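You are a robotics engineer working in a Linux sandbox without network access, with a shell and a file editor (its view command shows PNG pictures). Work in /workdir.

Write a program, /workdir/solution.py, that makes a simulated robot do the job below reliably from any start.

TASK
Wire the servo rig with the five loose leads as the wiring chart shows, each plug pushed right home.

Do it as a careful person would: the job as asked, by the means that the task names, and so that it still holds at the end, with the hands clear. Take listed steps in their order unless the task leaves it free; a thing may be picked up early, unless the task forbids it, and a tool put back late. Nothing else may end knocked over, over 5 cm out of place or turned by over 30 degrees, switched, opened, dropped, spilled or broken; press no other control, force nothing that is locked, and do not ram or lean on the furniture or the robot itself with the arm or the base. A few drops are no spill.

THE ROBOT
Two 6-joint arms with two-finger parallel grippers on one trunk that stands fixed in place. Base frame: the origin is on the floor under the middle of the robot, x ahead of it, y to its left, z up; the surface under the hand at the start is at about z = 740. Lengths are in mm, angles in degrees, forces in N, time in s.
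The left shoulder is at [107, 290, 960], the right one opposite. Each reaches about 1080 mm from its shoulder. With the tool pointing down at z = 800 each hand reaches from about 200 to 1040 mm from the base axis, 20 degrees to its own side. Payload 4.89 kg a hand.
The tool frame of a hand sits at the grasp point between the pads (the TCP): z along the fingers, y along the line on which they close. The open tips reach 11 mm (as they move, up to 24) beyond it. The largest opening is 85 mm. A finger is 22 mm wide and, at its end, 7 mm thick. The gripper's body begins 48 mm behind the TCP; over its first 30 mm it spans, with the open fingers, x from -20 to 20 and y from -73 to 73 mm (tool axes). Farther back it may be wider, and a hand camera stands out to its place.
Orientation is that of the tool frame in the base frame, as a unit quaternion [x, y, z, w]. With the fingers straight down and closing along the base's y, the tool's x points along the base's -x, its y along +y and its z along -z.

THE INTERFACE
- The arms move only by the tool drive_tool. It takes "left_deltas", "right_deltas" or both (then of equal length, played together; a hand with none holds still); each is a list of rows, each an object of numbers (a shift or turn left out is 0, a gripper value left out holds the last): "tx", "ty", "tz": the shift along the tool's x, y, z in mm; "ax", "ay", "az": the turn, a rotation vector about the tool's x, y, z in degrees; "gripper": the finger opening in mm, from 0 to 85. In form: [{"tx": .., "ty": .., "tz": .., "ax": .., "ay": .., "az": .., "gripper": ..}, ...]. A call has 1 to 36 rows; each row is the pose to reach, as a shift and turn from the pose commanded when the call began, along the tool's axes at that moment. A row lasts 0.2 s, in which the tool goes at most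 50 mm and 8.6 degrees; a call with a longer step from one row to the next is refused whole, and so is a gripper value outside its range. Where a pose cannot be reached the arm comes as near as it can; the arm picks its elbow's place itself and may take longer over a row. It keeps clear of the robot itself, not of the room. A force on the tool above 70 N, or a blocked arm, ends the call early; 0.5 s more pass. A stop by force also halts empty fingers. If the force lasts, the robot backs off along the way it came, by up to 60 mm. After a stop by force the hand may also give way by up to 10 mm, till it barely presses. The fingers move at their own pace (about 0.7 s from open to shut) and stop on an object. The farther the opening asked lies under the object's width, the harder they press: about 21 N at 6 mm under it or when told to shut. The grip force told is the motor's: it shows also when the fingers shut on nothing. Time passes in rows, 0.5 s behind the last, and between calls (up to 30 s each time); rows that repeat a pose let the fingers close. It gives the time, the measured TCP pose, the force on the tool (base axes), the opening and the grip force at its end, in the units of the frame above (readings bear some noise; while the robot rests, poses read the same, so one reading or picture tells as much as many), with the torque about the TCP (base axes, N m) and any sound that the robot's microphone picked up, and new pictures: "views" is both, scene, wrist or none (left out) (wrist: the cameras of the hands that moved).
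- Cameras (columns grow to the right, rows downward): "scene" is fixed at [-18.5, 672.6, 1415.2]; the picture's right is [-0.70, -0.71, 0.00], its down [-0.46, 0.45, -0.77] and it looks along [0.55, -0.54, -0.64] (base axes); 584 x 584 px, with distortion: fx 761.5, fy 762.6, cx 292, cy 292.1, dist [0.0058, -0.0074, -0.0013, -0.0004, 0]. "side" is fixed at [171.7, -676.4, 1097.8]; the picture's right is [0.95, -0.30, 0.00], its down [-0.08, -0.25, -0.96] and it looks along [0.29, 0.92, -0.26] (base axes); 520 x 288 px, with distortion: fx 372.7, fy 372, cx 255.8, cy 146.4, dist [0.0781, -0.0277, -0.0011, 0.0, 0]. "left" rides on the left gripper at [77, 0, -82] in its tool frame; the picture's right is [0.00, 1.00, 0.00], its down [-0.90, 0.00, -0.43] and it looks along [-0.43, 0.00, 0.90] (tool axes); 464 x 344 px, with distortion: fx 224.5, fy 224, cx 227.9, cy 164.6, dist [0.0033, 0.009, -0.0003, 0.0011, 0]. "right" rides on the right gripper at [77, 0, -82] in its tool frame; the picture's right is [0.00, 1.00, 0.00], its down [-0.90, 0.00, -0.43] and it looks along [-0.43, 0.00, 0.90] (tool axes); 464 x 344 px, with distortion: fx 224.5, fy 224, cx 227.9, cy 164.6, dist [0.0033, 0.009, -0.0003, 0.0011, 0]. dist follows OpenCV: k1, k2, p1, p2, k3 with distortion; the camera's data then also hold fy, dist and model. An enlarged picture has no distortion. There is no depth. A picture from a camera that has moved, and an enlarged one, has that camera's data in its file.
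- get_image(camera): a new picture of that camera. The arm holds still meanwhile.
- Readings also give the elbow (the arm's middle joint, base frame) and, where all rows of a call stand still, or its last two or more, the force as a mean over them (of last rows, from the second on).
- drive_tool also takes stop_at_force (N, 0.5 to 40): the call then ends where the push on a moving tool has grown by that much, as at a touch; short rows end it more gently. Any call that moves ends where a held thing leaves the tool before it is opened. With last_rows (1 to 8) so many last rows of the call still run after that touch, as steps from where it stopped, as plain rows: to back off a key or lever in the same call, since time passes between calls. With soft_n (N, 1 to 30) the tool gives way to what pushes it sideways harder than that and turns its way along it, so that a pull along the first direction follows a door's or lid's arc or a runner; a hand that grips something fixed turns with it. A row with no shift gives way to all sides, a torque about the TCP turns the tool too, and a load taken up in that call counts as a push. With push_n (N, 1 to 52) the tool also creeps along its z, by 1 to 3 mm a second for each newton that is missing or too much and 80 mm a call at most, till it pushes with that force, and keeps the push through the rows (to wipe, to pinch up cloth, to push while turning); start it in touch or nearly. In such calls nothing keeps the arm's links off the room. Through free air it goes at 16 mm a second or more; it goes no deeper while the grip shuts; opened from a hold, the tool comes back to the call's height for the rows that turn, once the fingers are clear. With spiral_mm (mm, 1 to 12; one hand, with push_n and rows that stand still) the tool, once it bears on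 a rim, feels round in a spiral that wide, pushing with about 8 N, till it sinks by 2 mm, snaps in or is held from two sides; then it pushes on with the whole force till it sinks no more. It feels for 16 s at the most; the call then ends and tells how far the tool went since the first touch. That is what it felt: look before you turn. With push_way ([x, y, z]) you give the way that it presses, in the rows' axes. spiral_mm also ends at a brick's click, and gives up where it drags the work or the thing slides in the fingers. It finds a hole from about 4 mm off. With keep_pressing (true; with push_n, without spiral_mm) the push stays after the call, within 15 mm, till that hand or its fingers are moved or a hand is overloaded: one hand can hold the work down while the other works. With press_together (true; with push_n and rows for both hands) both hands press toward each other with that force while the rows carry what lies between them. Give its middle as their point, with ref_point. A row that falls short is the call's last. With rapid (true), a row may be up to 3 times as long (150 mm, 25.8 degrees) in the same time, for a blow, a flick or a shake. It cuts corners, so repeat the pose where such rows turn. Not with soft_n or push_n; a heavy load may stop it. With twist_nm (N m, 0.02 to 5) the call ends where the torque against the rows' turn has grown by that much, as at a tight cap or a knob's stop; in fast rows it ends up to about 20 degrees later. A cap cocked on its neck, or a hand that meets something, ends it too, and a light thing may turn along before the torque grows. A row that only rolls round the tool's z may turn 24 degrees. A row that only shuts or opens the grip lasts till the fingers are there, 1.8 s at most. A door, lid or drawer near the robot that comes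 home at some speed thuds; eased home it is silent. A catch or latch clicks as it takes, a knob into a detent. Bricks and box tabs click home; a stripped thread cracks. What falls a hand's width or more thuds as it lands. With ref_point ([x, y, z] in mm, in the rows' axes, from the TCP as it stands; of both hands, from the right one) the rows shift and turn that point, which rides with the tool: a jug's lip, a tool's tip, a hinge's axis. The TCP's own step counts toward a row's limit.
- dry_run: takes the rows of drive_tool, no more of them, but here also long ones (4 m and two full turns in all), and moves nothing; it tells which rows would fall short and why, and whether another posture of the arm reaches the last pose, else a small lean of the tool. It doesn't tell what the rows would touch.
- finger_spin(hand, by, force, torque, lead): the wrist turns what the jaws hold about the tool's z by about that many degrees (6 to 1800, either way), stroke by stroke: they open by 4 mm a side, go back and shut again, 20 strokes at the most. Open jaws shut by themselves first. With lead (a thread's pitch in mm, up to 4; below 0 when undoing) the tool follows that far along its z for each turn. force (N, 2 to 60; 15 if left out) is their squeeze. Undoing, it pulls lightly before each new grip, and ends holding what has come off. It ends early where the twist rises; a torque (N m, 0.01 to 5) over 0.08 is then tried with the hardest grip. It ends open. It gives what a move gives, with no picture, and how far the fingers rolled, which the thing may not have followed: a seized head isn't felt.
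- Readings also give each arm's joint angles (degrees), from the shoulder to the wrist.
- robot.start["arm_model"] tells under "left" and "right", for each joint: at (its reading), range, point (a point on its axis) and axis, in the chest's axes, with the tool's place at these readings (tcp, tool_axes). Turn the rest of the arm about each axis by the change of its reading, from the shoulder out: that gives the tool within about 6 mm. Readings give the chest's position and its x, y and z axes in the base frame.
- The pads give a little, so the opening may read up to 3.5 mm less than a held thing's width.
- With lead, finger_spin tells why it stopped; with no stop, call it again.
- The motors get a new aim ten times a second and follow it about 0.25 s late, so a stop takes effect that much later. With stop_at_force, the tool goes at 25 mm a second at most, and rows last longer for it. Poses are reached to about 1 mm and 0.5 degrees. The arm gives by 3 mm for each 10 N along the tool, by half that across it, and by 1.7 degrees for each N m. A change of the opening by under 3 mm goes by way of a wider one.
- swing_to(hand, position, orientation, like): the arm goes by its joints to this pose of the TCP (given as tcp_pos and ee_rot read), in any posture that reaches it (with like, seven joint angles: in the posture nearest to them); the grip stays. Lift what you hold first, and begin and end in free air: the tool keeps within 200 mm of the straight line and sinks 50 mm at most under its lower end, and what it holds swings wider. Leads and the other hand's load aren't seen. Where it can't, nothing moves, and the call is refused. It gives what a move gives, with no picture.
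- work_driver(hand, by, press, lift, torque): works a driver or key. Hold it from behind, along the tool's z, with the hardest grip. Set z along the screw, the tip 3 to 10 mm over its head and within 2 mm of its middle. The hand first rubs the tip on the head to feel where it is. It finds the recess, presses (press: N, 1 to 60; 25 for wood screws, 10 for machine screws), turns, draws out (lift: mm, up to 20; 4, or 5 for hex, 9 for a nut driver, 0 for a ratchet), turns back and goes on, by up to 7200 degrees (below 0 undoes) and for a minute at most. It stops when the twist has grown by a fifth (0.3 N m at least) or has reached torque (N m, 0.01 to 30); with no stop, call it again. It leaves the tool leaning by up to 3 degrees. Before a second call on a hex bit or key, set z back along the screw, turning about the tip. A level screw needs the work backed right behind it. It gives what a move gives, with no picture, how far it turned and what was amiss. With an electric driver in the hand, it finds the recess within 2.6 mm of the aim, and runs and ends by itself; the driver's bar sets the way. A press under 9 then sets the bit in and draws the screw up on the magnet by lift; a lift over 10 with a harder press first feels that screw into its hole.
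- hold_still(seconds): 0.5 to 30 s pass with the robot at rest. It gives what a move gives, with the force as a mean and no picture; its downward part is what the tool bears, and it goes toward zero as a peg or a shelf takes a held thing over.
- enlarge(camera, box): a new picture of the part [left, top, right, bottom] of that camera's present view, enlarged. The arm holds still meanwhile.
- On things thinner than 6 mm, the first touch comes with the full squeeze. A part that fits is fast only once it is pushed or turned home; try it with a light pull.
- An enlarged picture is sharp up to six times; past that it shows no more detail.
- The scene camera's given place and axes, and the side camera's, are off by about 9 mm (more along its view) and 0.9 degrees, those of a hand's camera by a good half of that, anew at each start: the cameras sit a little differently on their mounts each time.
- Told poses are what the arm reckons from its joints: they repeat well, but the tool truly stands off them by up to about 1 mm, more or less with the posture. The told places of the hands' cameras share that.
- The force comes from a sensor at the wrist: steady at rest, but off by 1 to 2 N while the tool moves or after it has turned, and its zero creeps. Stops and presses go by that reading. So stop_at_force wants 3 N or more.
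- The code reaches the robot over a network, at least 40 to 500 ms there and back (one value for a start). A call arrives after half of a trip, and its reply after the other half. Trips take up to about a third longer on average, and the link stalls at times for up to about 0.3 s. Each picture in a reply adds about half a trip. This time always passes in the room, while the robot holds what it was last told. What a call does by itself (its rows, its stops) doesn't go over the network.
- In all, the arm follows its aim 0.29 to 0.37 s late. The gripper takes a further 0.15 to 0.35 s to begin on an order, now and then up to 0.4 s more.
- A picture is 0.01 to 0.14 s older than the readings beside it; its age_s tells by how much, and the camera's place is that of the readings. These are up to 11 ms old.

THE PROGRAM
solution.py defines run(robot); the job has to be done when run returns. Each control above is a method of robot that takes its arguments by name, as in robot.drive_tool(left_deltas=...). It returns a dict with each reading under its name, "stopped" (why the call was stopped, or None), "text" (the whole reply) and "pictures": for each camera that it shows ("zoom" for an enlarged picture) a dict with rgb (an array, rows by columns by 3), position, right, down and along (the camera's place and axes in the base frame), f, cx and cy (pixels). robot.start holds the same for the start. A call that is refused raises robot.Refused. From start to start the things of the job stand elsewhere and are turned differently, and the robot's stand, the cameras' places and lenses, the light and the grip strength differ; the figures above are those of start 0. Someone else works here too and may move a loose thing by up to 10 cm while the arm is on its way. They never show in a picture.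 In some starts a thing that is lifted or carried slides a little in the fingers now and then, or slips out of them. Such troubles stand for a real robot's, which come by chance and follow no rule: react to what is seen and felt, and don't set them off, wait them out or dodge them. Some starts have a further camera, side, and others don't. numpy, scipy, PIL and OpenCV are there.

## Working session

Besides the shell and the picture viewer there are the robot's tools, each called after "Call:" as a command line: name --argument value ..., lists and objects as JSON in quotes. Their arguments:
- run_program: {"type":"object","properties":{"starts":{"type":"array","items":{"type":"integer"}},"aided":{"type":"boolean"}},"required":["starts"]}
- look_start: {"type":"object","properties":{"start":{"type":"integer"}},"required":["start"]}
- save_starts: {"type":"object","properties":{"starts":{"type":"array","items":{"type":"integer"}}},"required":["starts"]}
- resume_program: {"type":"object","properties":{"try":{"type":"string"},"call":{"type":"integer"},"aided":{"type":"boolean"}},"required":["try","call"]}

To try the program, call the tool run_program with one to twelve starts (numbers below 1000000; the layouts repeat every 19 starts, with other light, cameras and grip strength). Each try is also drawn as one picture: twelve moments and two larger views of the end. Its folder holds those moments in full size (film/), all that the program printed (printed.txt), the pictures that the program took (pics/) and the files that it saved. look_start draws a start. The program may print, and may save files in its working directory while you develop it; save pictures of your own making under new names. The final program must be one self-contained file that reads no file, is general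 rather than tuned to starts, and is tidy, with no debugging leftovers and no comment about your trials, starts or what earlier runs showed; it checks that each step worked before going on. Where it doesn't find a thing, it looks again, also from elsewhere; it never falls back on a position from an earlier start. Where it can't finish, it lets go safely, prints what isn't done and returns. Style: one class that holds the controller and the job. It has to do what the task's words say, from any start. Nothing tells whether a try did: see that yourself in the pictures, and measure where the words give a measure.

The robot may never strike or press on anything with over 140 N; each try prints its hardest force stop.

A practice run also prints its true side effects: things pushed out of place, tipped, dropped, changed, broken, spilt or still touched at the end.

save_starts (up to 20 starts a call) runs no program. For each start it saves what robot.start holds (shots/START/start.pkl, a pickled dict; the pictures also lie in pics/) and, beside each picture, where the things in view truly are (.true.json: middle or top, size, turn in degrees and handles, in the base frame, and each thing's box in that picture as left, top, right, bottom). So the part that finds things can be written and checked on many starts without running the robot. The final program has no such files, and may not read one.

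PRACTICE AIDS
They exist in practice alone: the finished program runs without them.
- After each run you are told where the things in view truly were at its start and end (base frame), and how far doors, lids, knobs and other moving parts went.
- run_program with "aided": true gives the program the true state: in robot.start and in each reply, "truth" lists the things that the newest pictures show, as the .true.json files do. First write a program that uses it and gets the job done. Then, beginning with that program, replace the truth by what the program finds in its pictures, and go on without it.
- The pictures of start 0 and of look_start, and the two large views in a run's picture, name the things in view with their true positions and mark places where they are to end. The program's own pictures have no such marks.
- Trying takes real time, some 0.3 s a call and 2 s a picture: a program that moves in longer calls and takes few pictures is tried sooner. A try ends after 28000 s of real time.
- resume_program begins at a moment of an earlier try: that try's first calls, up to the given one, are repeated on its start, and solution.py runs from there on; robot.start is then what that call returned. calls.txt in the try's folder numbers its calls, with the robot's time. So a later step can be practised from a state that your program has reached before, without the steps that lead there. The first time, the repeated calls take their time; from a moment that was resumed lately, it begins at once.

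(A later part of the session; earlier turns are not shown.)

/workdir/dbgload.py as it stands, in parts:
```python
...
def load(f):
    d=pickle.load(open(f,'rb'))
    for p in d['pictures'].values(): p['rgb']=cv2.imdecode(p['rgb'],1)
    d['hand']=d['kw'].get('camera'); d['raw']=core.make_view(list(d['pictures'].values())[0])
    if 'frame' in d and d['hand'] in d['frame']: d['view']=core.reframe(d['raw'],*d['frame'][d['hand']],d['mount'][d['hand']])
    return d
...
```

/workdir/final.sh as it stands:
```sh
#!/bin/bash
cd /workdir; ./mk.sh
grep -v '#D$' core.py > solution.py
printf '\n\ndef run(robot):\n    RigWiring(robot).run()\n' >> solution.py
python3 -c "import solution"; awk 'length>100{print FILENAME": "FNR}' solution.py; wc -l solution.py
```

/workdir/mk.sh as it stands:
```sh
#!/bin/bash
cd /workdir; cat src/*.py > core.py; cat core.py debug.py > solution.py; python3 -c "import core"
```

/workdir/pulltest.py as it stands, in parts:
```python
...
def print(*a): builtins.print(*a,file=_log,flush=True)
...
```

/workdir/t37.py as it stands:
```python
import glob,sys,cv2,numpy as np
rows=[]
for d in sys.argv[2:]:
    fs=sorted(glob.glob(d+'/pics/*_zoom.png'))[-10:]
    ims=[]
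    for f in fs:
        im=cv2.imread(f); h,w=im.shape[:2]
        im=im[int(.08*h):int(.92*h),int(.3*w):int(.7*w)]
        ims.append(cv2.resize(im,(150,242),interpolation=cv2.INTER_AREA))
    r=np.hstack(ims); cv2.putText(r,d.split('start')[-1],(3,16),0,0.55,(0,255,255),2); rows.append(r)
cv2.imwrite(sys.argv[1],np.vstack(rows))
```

Call:
resume_program --try "040_start8585" --call 163

```text
start 8585: the program ran to its end; ended at 365 s after 8 calls; force stops 0; side effects: none; picture: runs/048_start8585/film.png
truly, at the start (base frame, mm): yellow lead middle [348.0, 106.0, 744.0]; yellow plug middle [448.0, 182.0, 747.0], turned -85.0 degrees; yellow plug middle [458.0, 72.0, 747.0], turned -85.0 degrees; red lead middle [356.0, 362.0, 743.0]; red plug middle [449.0, 399.0, 747.0], turned -89.0 degrees; red plug middle [451.0, 329.0, 747.0], turned -89.0 degrees; blue lead middle [252.0, 128.0, 743.0]; blue plug middle [340.0, 174.0, 747.0], turned -83.0 degrees; blue plug middle [349.0, 105.0, 747.0], turned -83.0 degrees; blue lead middle [231.0, -103.0, 743.0]; blue plug middle [298.0, -30.0, 747.0], turned -63.0 degrees; blue plug middle [330.0, -93.0, 747.0], turned -63.0 degrees; blue lead middle [244.0, -221.0, 743.0]; blue plug middle [334.0, -179.0, 747.0], turned -85.0 degrees; blue plug middle [340.0, -248.0, 747.0], turned -85.0 degrees; rig stop button middle [548.0, 385.0, 813.0], slid to -0.0 (shut 0.0, open 5.0)
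truly, at the end (base frame, mm): yellow lead middle [348.0, 106.0, 744.0]; yellow plug middle [448.0, 182.0, 747.0], turned -85.0 degrees; yellow plug middle [458.0, 72.0, 747.0], turned -85.0 degrees; red lead middle [367.0, 307.0, 749.0]; red plug middle [497.0, 285.0, 769.0], turned -90.0 degrees; red plug middle [319.0, 203.0, 747.0], turned -176.0 degrees; blue lead middle [252.0, 128.0, 743.0]; blue plug middle [340.0, 174.0, 747.0], turned -83.0 degrees; blue plug middle [349.0, 105.0, 747.0], turned -83.0 degrees; blue lead middle [405.0, -96.0, 756.0]; blue plug middle [496.0, -54.0, 770.0], turned -90.0 degrees; blue plug middle [496.0, -136.0, 770.0], turned -90.0 degrees; blue lead middle [405.0, -215.0, 756.0]; blue plug middle [496.0, -174.0, 770.0], turned -90.0 degrees; blue plug middle [496.0, -256.0, 770.0], turned -90.0 degrees; rig stop button middle [548.0, 385.0, 813.0], slid to -0.0 (shut 0.0, open 5.0)
truly, parts that move: rig stop button slides from 0 (shut) to 5 (open) mm: -0 at the start, -0 to -0 on the way, -0 at the end
[-16. 285.  48.] [-4.4  2.7 -3.2]
  flush [ 0.6 -0.3  0.1] [ 0.8  0.4 -0.8] [-15.8   1.1  -1.6] [-2.8  3.1 -5.4]
```

```bash
cd /workdir; cp final_039.py solution.py
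```

```text
(no output)
```

```bash
cd /workdir; ./final.sh; cp solution.py final_049.py; rm -rf src_049; cp -r src src_049; diff final_039.py solution.py
```

```text
1471 solution.py
1301a1302,1311
>     def press_flush(self):
>         """Grip a plug in its socket afresh, so that it sits square, and press it to the face."""
>         hand, axes = self.hand, tool_axes()
>         self.grip(hand, BODY[1] + 5)
>         self.grip(hand, 0)
>         if self.holds_plug():
>             rows = self.rows_to(hand, self.pose(hand)[0] + [6, 0, 0], axes, 3)
>             self.play(hand, rows + rows[-1:])
>             self.move(hand, self.pose(hand)[0], axes, step=4, rest=1)
> 
1334c1344,1346
<         if held is not None and not (at_socket and self.insert(plug, held)):
---
>         if at_socket and self.insert(plug, held):
>             self.press_flush()
>         elif held is not None:
```

Call:
run_program --starts '[8776,8967,9158,9349,9540,9731,9922,10113,10304,10495,10686,10877]'

```text
start 8776: the program ran to its end; ended at 641 s after 348 calls; force stops 0; side effects: none; picture: runs/049_start8776/film.png
truly, at the start (base frame, mm): yellow lead middle [355.0, 161.0, 743.0]; yellow plug middle [470.0, 197.0, 747.0], turned -99.0 degrees; yellow plug middle [452.0, 89.0, 747.0], turned -99.0 degrees; red lead middle [371.0, 272.0, 743.0]; red plug middle [438.0, 346.0, 747.0], turned -62.0 degrees; red plug middle [470.0, 284.0, 747.0], turned -62.0 degrees; blue lead middle [345.0, -57.0, 743.0]; blue plug middle [395.0, 29.0, 747.0], turned -51.0 degrees; blue plug middle [439.0, -26.0, 747.0], turned -51.0 degrees; blue lead middle [295.0, -212.0, 743.0]; blue plug middle [363.0, -139.0, 747.0], turned -64.0 degrees; blue plug middle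 [394.0, -202.0, 747.0], turned -64.0 degrees; blue lead middle [295.0, -299.0, 743.0]; blue plug middle [387.0, -263.0, 747.0], turned -89.0 degrees; blue plug middle [388.0, -333.0, 747.0], turned -89.0 degrees; rig stop button middle [548.0, 335.0, 813.0], slid to -0.0 (shut 0.0, open 5.0)
truly, at the end (base frame, mm): yellow lead middle [399.0, 231.0, 754.0]; yellow plug middle [497.0, 335.0, 770.0], turned -90.0 degrees; yellow plug middle [497.0, 130.0, 770.0], turned -90.0 degrees; red lead middle [409.0, 160.0, 758.0]; red plug middle [497.0, 235.0, 770.0], turned -90.0 degrees; red plug middle [497.0, 85.0, 770.0], turned -90.0 degrees; blue lead middle [406.0, -13.0, 756.0]; blue plug middle [496.0, 40.0, 770.0], turned -90.0 degrees; blue plug middle [496.0, -66.0, 770.0], turned -90.0 degrees; blue lead middle [405.0, -146.0, 756.0]; blue plug middle [496.0, -104.0, 770.0], turned -90.0 degrees; blue plug middle [496.0, -186.0, 770.0], turned -90.0 degrees; blue lead middle [405.0, -265.0, 756.0]; blue plug middle [496.0, -224.0, 770.0], turned -90.0 degrees; blue plug middle [496.0, -306.0, 770.0], turned -90.0 degrees; rig stop button middle [548.0, 335.0, 813.0], slid to -0.0 (shut 0.0, open 5.0)
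truly, parts that move: rig stop button slides from 0 (shut) to 5 (open) mm: -0 at the start, -0 to -0 on the way, -0 at the end
The rig is wired as the chart shows.

start 8967: the program ran to its end; ended at 620 s after 349 calls; force stops 0; side effects: none; picture: runs/049_start8967/film.png
truly, at the start (base frame, mm): yellow lead middle [351.0, 156.0, 743.0]; yellow plug middle [463.0, 202.0, 747.0], turned -94.0 degrees; yellow plug middle [454.0, 93.0, 747.0], turned -94.0 degrees; red lead middle [326.0, 342.0, 743.0]; red plug middle [426.0, 342.0, 747.0], turned -111.0 degrees; red plug middle [402.0, 276.0, 747.0], turned -111.0 degrees; blue lead middle [380.0, -23.0, 743.0]; blue plug middle [464.0, 29.0, 747.0], turned -79.0 degrees; blue plug middle [478.0, -40.0, 747.0], turned -79.0 degrees; blue lead middle [364.0, -156.0, 743.0]; blue plug middle [449.0, -103.0, 747.0], turned -78.0 degrees; blue plug middle [462.0, -171.0, 747.0], turned -78.0 degrees; blue lead middle [331.0, -314.0, 743.0]; blue plug middle [422.0, -273.0, 747.0], turned -87.0 degrees; blue plug middle [426.0, -343.0, 747.0], turned -87.0 degrees; rig stop button middle [548.0, 335.0, 813.0], slid to -0.0 (shut 0.0, open 5.0)
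truly, at the end (base frame, mm): yellow lead middle [399.0, 231.0, 754.0]; yellow plug middle [497.0, 335.0, 770.0], turned -90.0 degrees; yellow plug middle [497.0, 130.0, 770.0], turned -90.0 degrees; red lead middle [409.0, 160.0, 758.0]; red plug middle [497.0, 235.0, 770.0], turned -90.0 degrees; red plug middle [497.0, 85.0, 770.0], turned -90.0 degrees; blue lead middle [406.0, -13.0, 756.0]; blue plug middle [496.0, 40.0, 770.0], turned -90.0 degrees; blue plug middle [496.0, -66.0, 770.0], turned -90.0 degrees; blue lead middle [404.0, -145.0, 755.0]; blue plug middle [496.0, -104.0, 769.0], turned -90.0 degrees; blue plug middle [496.0, -186.0, 770.0], turned -90.0 degrees; blue lead middle [405.0, -265.0, 756.0]; blue plug middle [496.0, -224.0, 770.0], turned -90.0 degrees; blue plug middle [496.0, -306.0, 770.0], turned -90.0 degrees; rig stop button middle [548.0, 335.0, 813.0], slid to -0.0 (shut 0.0, open 5.0)
truly, parts that move: rig stop button slides from 0 (shut) to 5 (open) mm: -0 at the start, -0 to -0 on the way, -0 at the end
The rig is wired as the chart shows.

start 9158: the program ran to its end; ended at 612 s after 376 calls; force stops 0; side effects: none; picture: runs/049_start9158/film.png
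truly, at the start (base frame, mm): yellow lead middle [371.0, 213.0, 743.0]; yellow plug middle [470.0, 282.0, 747.0], turned -82.0 degrees; yellow plug middle [485.0, 173.0, 747.0], turned -83.0 degrees; red lead middle [391.0, 393.0, 743.0]; red plug middle [491.0, 400.0, 747.0], turned -106.0 degrees; red plug middle [471.0, 332.0, 747.0], turned -106.0 degrees; blue lead middle [373.0, 142.0, 745.0]; blue plug middle [469.0, 123.0, 747.0], turned -124.0 degrees; blue plug middle [433.0, 62.0, 747.0], turned -121.0 degrees; blue lead middle [275.0, -11.0, 743.0]; blue plug middle [366.0, 29.0, 747.0], turned -87.0 degrees; blue plug middle [370.0, -41.0, 747.0], turned -87.0 degrees; blue lead middle [366.0, -130.0, 743.0]; blue plug middle [463.0, -106.0, 747.0], turned -97.0 degrees; blue plug middle [455.0, -176.0, 747.0], turned -97.0 degrees; rig stop button middle [598.0, 435.0, 813.0], slid to -0.0 (shut 0.0, open 5.0)
truly, at the end (base frame, mm): yellow lead middle [449.0, 332.0, 754.0]; yellow plug middle [547.0, 435.0, 770.0], turned -90.0 degrees; yellow plug middle [547.0, 230.0, 770.0], turned -90.0 degrees; red lead middle [460.0, 263.0, 755.0]; red plug middle [547.0, 335.0, 770.0], turned -90.0 degrees; red plug middle [547.0, 185.0, 770.0], turned -90.0 degrees; blue lead middle [456.0, 88.0, 756.0]; blue plug middle [546.0, 140.0, 770.0], turned -90.0 degrees; blue plug middle [546.0, 34.0, 770.0], turned -90.0 degrees; blue lead middle [455.0, -45.0, 756.0]; blue plug middle [546.0, -4.0, 770.0], turned -90.0 degrees; blue plug middle [546.0, -86.0, 770.0], turned -90.0 degrees; blue lead middle [455.0, -165.0, 756.0]; blue plug middle [546.0, -124.0, 770.0], turned -90.0 degrees; blue plug middle [546.0, -206.0, 770.0], turned -90.0 degrees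; rig stop button middle [598.0, 435.0, 813.0], slid to -0.0 (shut 0.0, open 5.0)
truly, parts that move: rig stop button slides from 0 (shut) to 5 (open) mm: -0 at the start, -0 to -0 on the way, -0 at the end
The rig is wired as the chart shows.

start 9349: the program ran to its end; ended at 713 s after 348 calls; force stops 0; side effects: none; picture: runs/049_start9349/film.png
truly, at the start (base frame, mm): yellow lead middle [322.0, 111.0, 743.0]; yellow plug middle [438.0, 145.0, 747.0], turned -101.0 degrees; yellow plug middle [418.0, 36.0, 747.0], turned -101.0 degrees; red lead middle [277.0, 214.0, 743.0]; red plug middle [360.0, 270.0, 747.0], turned -76.0 degrees; red plug middle [376.0, 202.0, 747.0], turned -76.0 degrees; blue lead middle [279.0, -88.0, 743.0]; blue plug middle [366.0, -39.0, 747.0], turned -78.0 degrees; blue plug middle [375.0, -103.0, 747.0], turned -78.0 degrees; blue lead middle [290.0, -180.0, 743.0]; blue plug middle [389.0, -175.0, 747.0], turned -105.0 degrees; blue plug middle [368.0, -240.0, 747.0], turned -109.0 degrees; blue lead middle [392.0, -258.0, 743.0]; blue plug middle [477.0, -197.0, 747.0], turned -105.0 degrees; blue plug middle [459.0, -265.0, 747.0], turned -105.0 degrees; rig stop button middle [548.0, 285.0, 813.0], slid to -0.0 (shut 0.0, open 5.0)
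truly, at the end (base frame, mm): yellow lead middle [407.0, 161.0, 754.0]; yellow plug middle [497.0, 285.0, 770.0], turned -90.0 degrees; yellow plug middle [497.0, 80.0, 770.0], turned -90.0 degrees; red lead middle [411.0, 120.0, 756.0]; red plug middle [497.0, 185.0, 770.0], turned -90.0 degrees; red plug middle [497.0, 35.0, 770.0], turned -90.0 degrees; blue lead middle [406.0, -63.0, 756.0]; blue plug middle [496.0, -10.0, 770.0], turned -90.0 degrees; blue plug middle [496.0, -116.0, 770.0], turned -90.0 degrees; blue lead middle [405.0, -194.0, 756.0]; blue plug middle [496.0, -154.0, 770.0], turned -90.0 degrees; blue plug middle [496.0, -236.0, 770.0], turned -90.0 degrees; blue lead middle [426.0, -356.0, 757.0]; blue plug middle [496.0, -274.0, 770.0], turned -90.0 degrees; blue plug middle [496.0, -356.0, 770.0], turned -90.0 degrees; rig stop button middle [548.0, 285.0, 813.0], slid to -0.0 (shut 0.0, open 5.0)
truly, parts that move: rig stop button slides from 0 (shut) to 5 (open) mm: -0 at the start, -0 to -0 on the way, -0 at the end
The rig is wired as the chart shows.

start 9540: the program ran to its end; ended at 667 s after 405 calls; force stops 0; side effects: none; picture: runs/049_start9540/film.png
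truly, at the start (base frame, mm): yellow lead middle [456.0, 338.0, 743.0]; yellow plug middle [572.0, 370.0, 747.0], turned -102.0 degrees; yellow plug middle [550.0, 262.0, 747.0], turned -102.0 degrees; red lead middle [408.0, 384.0, 744.0]; red plug middle [496.0, 432.0, 747.0], turned -82.0 degrees; red plug middle [505.0, 363.0, 747.0], turned -81.0 degrees; blue lead middle [475.0, 139.0, 743.0]; blue plug middle [574.0, 148.0, 747.0], turned -105.0 degrees; blue plug middle [556.0, 81.0, 747.0], turned -105.0 degrees; blue lead middle [427.0, -69.0, 743.0]; blue plug middle [512.0, -18.0, 747.0], turned -80.0 degrees; blue plug middle [524.0, -87.0, 747.0], turned -80.0 degrees; blue lead middle [490.0, -83.0, 744.0]; blue plug middle [578.0, -36.0, 747.0], turned -82.0 degrees; blue plug middle [586.0, -105.0, 747.0], turned -82.0 degrees; rig stop button middle [648.0, 435.0, 813.0], slid to -0.0 (shut 0.0, open 5.0)
truly, at the end (base frame, mm): yellow lead middle [499.0, 333.0, 754.0]; yellow plug middle [597.0, 435.0, 770.0], turned -90.0 degrees; yellow plug middle [597.0, 230.0, 770.0], turned -90.0 degrees; red lead middle [509.0, 260.0, 758.0]; red plug middle [597.0, 335.0, 770.0], turned -90.0 degrees; red plug middle [597.0, 185.0, 770.0], turned -90.0 degrees; blue lead middle [506.0, 87.0, 756.0]; blue plug middle [596.0, 140.0, 770.0], turned -90.0 degrees; blue plug middle [596.0, 34.0, 770.0], turned -90.0 degrees; blue lead middle [505.0, -45.0, 756.0]; blue plug middle [596.0, -4.0, 770.0], turned -90.0 degrees; blue plug middle [596.0, -86.0, 770.0], turned -90.0 degrees; blue lead middle [505.0, -165.0, 756.0]; blue plug middle [596.0, -124.0, 770.0], turned -90.0 degrees; blue plug middle [596.0, -206.0, 770.0], turned -90.0 degrees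; rig stop button middle [648.0, 435.0, 813.0], slid to -0.0 (shut 0.0, open 5.0)
truly, parts that move: rig stop button slides from 0 (shut) to 5 (open) mm: -0 at the start, -0 to -0 on the way, -0 at the end
The rig is wired as the chart shows.

start 9731: the program ran to its end; ended at 572 s after 349 calls; force stops 0; side effects: none; picture: runs/049_start9731/film.png
truly, at the start (base frame, mm): yellow lead middle [354.0, 120.0, 743.0]; yellow plug middle [468.0, 160.0, 747.0], turned -98.0 degrees; yellow plug middle [453.0, 51.0, 747.0], turned -98.0 degrees; red lead middle [433.0, 308.0, 743.0]; red plug middle [533.0, 307.0, 747.0], turned -110.0 degrees; red plug middle [509.0, 242.0, 747.0], turned -110.0 degrees; blue lead middle [413.0, -70.0, 743.0]; blue plug middle [481.0, 3.0, 747.0], turned -63.0 degrees; blue plug middle [512.0, -60.0, 747.0], turned -63.0 degrees; blue lead middle [295.0, -141.0, 743.0]; blue plug middle [384.0, -97.0, 747.0], turned -85.0 degrees; blue plug middle [391.0, -167.0, 747.0], turned -85.0 degrees; blue lead middle [361.0, -263.0, 743.0]; blue plug middle [461.0, -259.0, 747.0], turned -108.0 degrees; blue plug middle [439.0, -326.0, 747.0], turned -108.0 degrees; rig stop button middle [598.0, 335.0, 813.0], slid to -0.0 (shut 0.0, open 5.0)
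truly, at the end (base frame, mm): yellow lead middle [449.0, 233.0, 754.0]; yellow plug middle [547.0, 335.0, 770.0], turned -90.0 degrees; yellow plug middle [547.0, 130.0, 770.0], turned -90.0 degrees; red lead middle [460.0, 161.0, 755.0]; red plug middle [547.0, 235.0, 770.0], turned -90.0 degrees; red plug middle [547.0, 85.0, 770.0], turned -90.0 degrees; blue lead middle [456.0, -15.0, 754.0]; blue plug middle [546.0, 40.0, 770.0], turned -90.0 degrees; blue plug middle [546.0, -66.0, 770.0], turned -90.0 degrees; blue lead middle [455.0, -145.0, 756.0]; blue plug middle [546.0, -104.0, 770.0], turned -90.0 degrees; blue plug middle [546.0, -186.0, 770.0], turned -90.0 degrees; blue lead middle [455.0, -264.0, 756.0]; blue plug middle [546.0, -224.0, 770.0], turned -90.0 degrees; blue plug middle [546.0, -306.0, 770.0], turned -90.0 degrees; rig stop button middle [598.0, 335.0, 813.0], slid to -0.0 (shut 0.0, open 5.0)
truly, parts that move: rig stop button slides from 0 (shut) to 5 (open) mm: -0 at the start, -0 to -0 on the way, -0 at the end
The rig is wired as the chart shows.

start 9922: the program ran to its end; ended at 641 s after 388 calls; force stops 0; side effects: none; picture: runs/049_start9922/film.png
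truly, at the start (base frame, mm): yellow lead middle [295.0, 164.0, 743.0]; yellow plug middle [415.0, 150.0, 747.0], turned -124.0 degrees; yellow plug middle [354.0, 58.0, 747.0], turned -124.0 degrees; red lead middle [267.0, 296.0, 743.0]; red plug middle [362.0, 327.0, 747.0], turned -92.0 degrees; red plug middle [360.0, 258.0, 747.0], turned -92.0 degrees; blue lead middle [356.0, -36.0, 743.0]; blue plug middle [451.0, -6.0, 747.0], turned -93.0 degrees; blue plug middle [447.0, -76.0, 747.0], turned -93.0 degrees; blue lead middle [370.0, -168.0, 743.0]; blue plug middle [459.0, -124.0, 747.0], turned -84.0 degrees; blue plug middle [466.0, -193.0, 747.0], turned -84.0 degrees; blue lead middle [282.0, -298.0, 743.0]; blue plug middle [352.0, -227.0, 747.0], turned -65.0 degrees; blue plug middle [382.0, -291.0, 747.0], turned -65.0 degrees; rig stop button middle [548.0, 335.0, 813.0], slid to -0.0 (shut 0.0, open 5.0)
truly, at the end (base frame, mm): yellow lead middle [411.0, 252.0, 751.0]; yellow plug middle [497.0, 335.0, 770.0], turned -90.0 degrees; yellow plug middle [497.0, 130.0, 770.0], turned -90.0 degrees; red lead middle [411.0, 159.0, 755.0]; red plug middle [497.0, 235.0, 770.0], turned -91.0 degrees; red plug middle [497.0, 85.0, 770.0], turned -90.0 degrees; blue lead middle [406.0, -13.0, 756.0]; blue plug middle [496.0, 40.0, 770.0], turned -90.0 degrees; blue plug middle [496.0, -66.0, 770.0], turned -90.0 degrees; blue lead middle [405.0, -145.0, 756.0]; blue plug middle [496.0, -104.0, 770.0], turned -90.0 degrees; blue plug middle [496.0, -186.0, 770.0], turned -90.0 degrees; blue lead middle [405.0, -265.0, 756.0]; blue plug middle [496.0, -224.0, 770.0], turned -90.0 degrees; blue plug middle [496.0, -306.0, 770.0], turned -90.0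 degrees; rig stop button middle [548.0, 335.0, 813.0], slid to -0.0 (shut 0.0, open 5.0)
truly, parts that move: rig stop button slides from 0 (shut) to 5 (open) mm: -0 at the start, -0 to -0 on the way, -0 at the end
The rig is wired as the chart shows.

start 10113: the program ran to its end; ended at 639 s after 373 calls; force stops 0; side effects: none; picture: runs/049_start10113/film.png
truly, at the start (base frame, mm): yellow lead middle [312.0, 143.0, 743.0]; yellow plug middle [427.0, 179.0, 747.0], turned -100.0 degrees; yellow plug middle [408.0, 70.0, 747.0], turned -100.0 degrees; red lead middle [363.0, 248.0, 743.0]; red plug middle [444.0, 307.0, 747.0], turned -74.0 degrees; red plug middle [463.0, 239.0, 747.0], turned -74.0 degrees; blue lead middle [390.0, 12.0, 743.0]; blue plug middle [487.0, 34.0, 747.0], turned -98.0 degrees; blue plug middle [477.0, -36.0, 747.0], turned -98.0 degrees; blue lead middle [379.0, -147.0, 743.0]; blue plug middle [478.0, -139.0, 747.0], turned -106.0 degrees; blue plug middle [459.0, -206.0, 747.0], turned -106.0 degrees; blue lead middle [299.0, -186.0, 744.0]; blue plug middle [394.0, -153.0, 747.0], turned -92.0 degrees; blue plug middle [389.0, -224.0, 747.0], turned -91.0 degrees; rig stop button middle [548.0, 335.0, 813.0], slid to -0.0 (shut 0.0, open 5.0)
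truly, at the end (base frame, mm): yellow lead middle [399.0, 232.0, 753.0]; yellow plug middle [497.0, 335.0, 769.0], turned -90.0 degrees; yellow plug middle [497.0, 130.0, 770.0], turned -90.0 degrees; red lead middle [409.0, 161.0, 758.0]; red plug middle [497.0, 235.0, 770.0], turned -90.0 degrees; red plug middle [497.0, 85.0, 770.0], turned -90.0 degrees; blue lead middle [405.0, -11.0, 753.0]; blue plug middle [496.0, 40.0, 769.0], turned -90.0 degrees; blue plug middle [496.0, -66.0, 769.0], turned -90.0 degrees; blue lead middle [405.0, -145.0, 756.0]; blue plug middle [496.0, -104.0, 770.0], turned -90.0 degrees; blue plug middle [496.0, -186.0, 770.0], turned -90.0 degrees; blue lead middle [405.0, -265.0, 756.0]; blue plug middle [496.0, -224.0, 770.0], turned -90.0 degrees; blue plug middle [496.0, -306.0, 770.0], turned -90.0 degrees; rig stop button middle [548.0, 335.0, 813.0], slid to -0.0 (shut 0.0, open 5.0)
truly, parts that move: rig stop button slides from 0 (shut) to 5 (open) mm: -0 at the start, -0 to -0 on the way, -0 at the end
The rig is wired as the chart shows.

start 10304: the program ran to its end; ended at 534 s after 354 calls; force stops 0; side effects: none; picture: runs/049_start10304/film.png
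truly, at the start (base frame, mm): yellow lead middle [462.0, 197.0, 743.0]; yellow plug middle [576.0, 239.0, 747.0], turned -97.0 degrees; yellow plug middle [563.0, 130.0, 747.0], turned -97.0 degrees; red lead middle [428.0, 397.0, 743.0]; red plug middle [526.0, 379.0, 747.0], turned -121.0 degrees; red plug middle [490.0, 318.0, 747.0], turned -121.0 degrees; blue lead middle [446.0, 39.0, 743.0]; blue plug middle [538.0, 77.0, 747.0], turned -88.0 degrees; blue plug middle [540.0, 7.0, 747.0], turned -88.0 degrees; blue lead middle [385.0, -53.0, 743.0]; blue plug middle [481.0, -78.0, 747.0], turned -126.0 degrees; blue plug middle [441.0, -135.0, 747.0], turned -126.0 degrees; blue lead middle [449.0, -269.0, 743.0]; blue plug middle [539.0, -227.0, 747.0], turned -85.0 degrees; blue plug middle [545.0, -296.0, 747.0], turned -85.0 degrees; rig stop button middle [648.0, 385.0, 813.0], slid to -0.0 (shut 0.0, open 5.0)
truly, at the end (base frame, mm): yellow lead middle [499.0, 281.0, 754.0]; yellow plug middle [597.0, 385.0, 770.0], turned -90.0 degrees; yellow plug middle [597.0, 180.0, 770.0], turned -90.0 degrees; red lead middle [509.0, 210.0, 758.0]; red plug middle [597.0, 285.0, 770.0], turned -90.0 degrees; red plug middle [597.0, 135.0, 770.0], turned -90.0 degrees; blue lead middle [506.0, 37.0, 756.0]; blue plug middle [596.0, 90.0, 770.0], turned -90.0 degrees; blue plug middle [596.0, -16.0, 770.0], turned -90.0 degrees; blue lead middle [505.0, -95.0, 756.0]; blue plug middle [596.0, -54.0, 770.0], turned -90.0 degrees; blue plug middle [596.0, -136.0, 770.0], turned -90.0 degrees; blue lead middle [505.0, -215.0, 756.0]; blue plug middle [596.0, -174.0, 770.0], turned -90.0 degrees; blue plug middle [596.0, -256.0, 770.0], turned -90.0 degrees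; rig stop button middle [648.0, 385.0, 813.0], slid to -0.0 (shut 0.0, open 5.0)
truly, parts that move: rig stop button slides from 0 (shut) to 5 (open) mm: -0 at the start, -0 to -0 on the way, -0 at the end
The rig is wired as the chart shows.

start 10495: the program ran to its end; ended at 551 s after 352 calls; force stops 0; side effects: none; picture: runs/049_start10495/film.png
truly, at the start (base frame, mm): yellow lead middle [397.0, 89.0, 743.0]; yellow plug middle [455.0, 195.0, 747.0], turned -56.0 degrees; yellow plug middle [517.0, 104.0, 747.0], turned -56.0 degrees; red lead middle [405.0, 351.0, 743.0]; red plug middle [505.0, 349.0, 747.0], turned -111.0 degrees; red plug middle [480.0, 284.0, 747.0], turned -111.0 degrees; blue lead middle [479.0, 9.0, 743.0]; blue plug middle [573.0, 43.0, 747.0], turned -91.0 degrees; blue plug middle [572.0, -27.0, 747.0], turned -91.0 degrees; blue lead middle [364.0, -177.0, 743.0]; blue plug middle [422.0, -97.0, 747.0], turned -57.0 degrees; blue plug middle [461.0, -156.0, 747.0], turned -57.0 degrees; blue lead middle [456.0, -304.0, 743.0]; blue plug middle [554.0, -288.0, 747.0], turned -101.0 degrees; blue plug middle [540.0, -357.0, 747.0], turned -101.0 degrees; rig stop button middle [648.0, 335.0, 813.0], slid to -0.0 (shut 0.0, open 5.0)
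truly, at the end (base frame, mm): yellow lead middle [499.0, 231.0, 754.0]; yellow plug middle [597.0, 335.0, 770.0], turned -90.0 degrees; yellow plug middle [597.0, 130.0, 770.0], turned -90.0 degrees; red lead middle [509.0, 160.0, 758.0]; red plug middle [597.0, 235.0, 770.0], turned -90.0 degrees; red plug middle [597.0, 85.0, 770.0], turned -90.0 degrees; blue lead middle [506.0, -13.0, 756.0]; blue plug middle [596.0, 40.0, 770.0], turned -90.0 degrees; blue plug middle [596.0, -66.0, 770.0], turned -90.0 degrees; blue lead middle [505.0, -145.0, 756.0]; blue plug middle [596.0, -104.0, 770.0], turned -90.0 degrees; blue plug middle [596.0, -186.0, 770.0], turned -90.0 degrees; blue lead middle [505.0, -265.0, 756.0]; blue plug middle [596.0, -224.0, 770.0], turned -90.0 degrees; blue plug middle [596.0, -306.0, 770.0], turned -90.0 degrees; rig stop button middle [648.0, 335.0, 813.0], slid to -0.0 (shut 0.0, open 5.0)
truly, parts that move: rig stop button slides from 0 (shut) to 5 (open) mm: -0 at the start, -0 to -0 on the way, -0 at the end
The rig is wired as the chart shows.

start 10686: the program ran to its end; ended at 670 s after 389 calls; force stops 0; side effects: none; picture: runs/049_start10686/film.png
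truly, at the start (base frame, mm): yellow lead middle [427.0, 145.0, 743.0]; yellow plug middle [524.0, 146.0, 747.0], turned -99.0 degrees; yellow plug middle [506.0, 38.0, 747.0], turned -99.0 degrees; red lead middle [428.0, 392.0, 743.0]; red plug middle [524.0, 365.0, 747.0], turned -126.0 degrees; red plug middle [483.0, 309.0, 747.0], turned -126.0 degrees; blue lead middle [331.0, 36.0, 743.0]; blue plug middle [402.0, 106.0, 747.0], turned -66.0 degrees; blue plug middle [430.0, 42.0, 747.0], turned -66.0 degrees; blue lead middle [426.0, -43.0, 743.0]; blue plug middle [522.0, -16.0, 747.0], turned -95.0 degrees; blue plug middle [516.0, -86.0, 747.0], turned -95.0 degrees; blue lead middle [408.0, -243.0, 743.0]; blue plug middle [488.0, -184.0, 747.0], turned -74.0 degrees; blue plug middle [507.0, -251.0, 747.0], turned -74.0 degrees; rig stop button middle [598.0, 385.0, 813.0], slid to -0.0 (shut 0.0, open 5.0)
truly, at the end (base frame, mm): yellow lead middle [456.0, 302.0, 754.0]; yellow plug middle [547.0, 385.0, 770.0], turned -90.0 degrees; yellow plug middle [547.0, 180.0, 770.0], turned -90.0 degrees; red lead middle [460.0, 210.0, 756.0]; red plug middle [547.0, 285.0, 770.0], turned -90.0 degrees; red plug middle [547.0, 135.0, 770.0], turned -90.0 degrees; blue lead middle [456.0, 37.0, 756.0]; blue plug middle [546.0, 90.0, 770.0], turned -90.0 degrees; blue plug middle [546.0, -16.0, 770.0], turned -90.0 degrees; blue lead middle [455.0, -92.0, 755.0]; blue plug middle [546.0, -54.0, 770.0], turned -90.0 degrees; blue plug middle [546.0, -136.0, 770.0], turned -90.0 degrees; blue lead middle [455.0, -215.0, 756.0]; blue plug middle [546.0, -174.0, 770.0], turned -90.0 degrees; blue plug middle [546.0, -256.0, 770.0], turned -90.0 degrees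; rig stop button middle [598.0, 385.0, 813.0], slid to -0.0 (shut 0.0, open 5.0)
truly, parts that move: rig stop button slides from 0 (shut) to 5 (open) mm: -0 at the start, -0 to -0 on the way, -0 at the end
The rig is wired as the chart shows.

start 10877: the program ran to its end; ended at 759 s after 371 calls; force stops 0; side effects: none; picture: runs/049_start10877/film.png
truly, at the start (base frame, mm): yellow lead middle [353.0, 166.0, 743.0]; yellow plug middle [463.0, 224.0, 747.0], turned -89.0 degrees; yellow plug middle [458.0, 114.0, 747.0], turned -86.0 degrees; red lead middle [371.0, 315.0, 743.0]; red plug middle [446.0, 381.0, 747.0], turned -69.0 degrees; red plug middle [471.0, 315.0, 747.0], turned -69.0 degrees; blue lead middle [339.0, 94.0, 745.0]; blue plug middle [421.0, 59.0, 747.0], turned -138.0 degrees; blue plug middle [400.0, 11.0, 747.0], turned -129.0 degrees; blue lead middle [302.0, -74.0, 743.0]; blue plug middle [401.0, -80.0, 747.0], turned -114.0 degrees; blue plug middle [372.0, -144.0, 747.0], turned -114.0 degrees; blue lead middle [307.0, -209.0, 743.0]; blue plug middle [405.0, -230.0, 747.0], turned -123.0 degrees; blue plug middle [366.0, -289.0, 747.0], turned -123.0 degrees; rig stop button middle [548.0, 385.0, 813.0], slid to -0.0 (shut 0.0, open 5.0)
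truly, at the end (base frame, mm): yellow lead middle [399.0, 282.0, 754.0]; yellow plug middle [497.0, 385.0, 770.0], turned -90.0 degrees; yellow plug middle [497.0, 180.0, 770.0], turned -90.0 degrees; red lead middle [410.0, 211.0, 754.0]; red plug middle [497.0, 285.0, 770.0], turned -90.0 degrees; red plug middle [497.0, 135.0, 769.0], turned -90.0 degrees; blue lead middle [406.0, 37.0, 756.0]; blue plug middle [496.0, 90.0, 770.0], turned -90.0 degrees; blue plug middle [496.0, -16.0, 770.0], turned -90.0 degrees; blue lead middle [405.0, -95.0, 756.0]; blue plug middle [496.0, -54.0, 770.0], turned -90.0 degrees; blue plug middle [496.0, -136.0, 770.0], turned -90.0 degrees; blue lead middle [405.0, -215.0, 756.0]; blue plug middle [496.0, -174.0, 770.0], turned -90.0 degrees; blue plug middle [496.0, -256.0, 770.0], turned -90.0 degrees; rig stop button middle [548.0, 385.0, 813.0], slid to -0.0 (shut 0.0, open 5.0)
truly, parts that move: rig stop button slides from 0 (shut) to 5 (open) mm: -0 at the start, -0 to -0 on the way, -0 at the end
The rig is wired as the chart shows.
```

```bash
cd /workdir; cmp solution.py final_049.py && echo same
python3 t37.py v/final_e.png $(ls -d runs/049_start* | head -6); python3 t37.py v/final_f.png $(ls -d runs/049_start* | tail -n 6)
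cat > t42.py <<'E'
import glob,json,cv2,numpy as np
def pics(d): return [(f[:-5]+'.png',round(json.load(open(f))['f'],-1)) for f in sorted(glob.glob(d+'/pics/*_zoom.json'))]
K={420:'S',490:'c',650:'o',710:'H'}
for d in sorted(glob.glob('runs/049_*')):
    p=pics(d); s=''.join(K[k] for _,k in p); print(d,s[16:].replace('SS',' '))
E
python3 t42.py
```

```text
same
runs/049_start10113  o oHHo oHHo o oHHo oHHo oHHo oHHo oHHo oHHo oHHo oHHo oooooooooo
runs/049_start10304  o oHHo oHHo oHHo oHHo oHHo oHHo oHHo oHHo oHHo oHHo oooooooooo
runs/049_start10495  o oHHo oHHo oHHo oHHo oHHo oHHo oHHo oHHo oHHo oHHo oooooooooo
runs/049_start10686  o o o oHHo oHHo oHHo oHHo oHHo oHHo oHHo oHHo oHHo oHHo oooooooooo
runs/049_start10877  oHHo oHHo oHHo oHHo o o oHHo oHHo oHHo oHHo oHHo oHHo oooooooooo
runs/049_start8776  o oHHo oHHo oHHo oHHo oHHo oHHo oHHo oHHo oHHo oHHo oooooooooo
runs/049_start8967  o oHHo oHHo oHHo oHHo oHHo oHHo oHHo oHHo oHHo oHHo oooooooooo
runs/049_start9158  oHHo  oHHo oHHo o oHHo oHHo oHHo oHHo oHHo oHHo o oHHo oooooooooo
runs/049_start9349  o oHHo oHHo oHHo oHHo oHHo oHHo oHHo oHHo oHHo oHHo oooooooooo
runs/049_start9540  o o o o oHHo oHHo oHHo oHHo oHHo oHHo oHHo oHHo oHHo oHHo oooooooooo
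runs/049_start9731  o oHHo oHHo oHHo oHHo oHHo oHHo oHHo oHHo oHHo oHHo oooooooooo
runs/049_start9922  o oHHo oHHo oHHo oHHo oHHo oHHo oHHo oHHo oHHo o o oHHo oooooooooo
```

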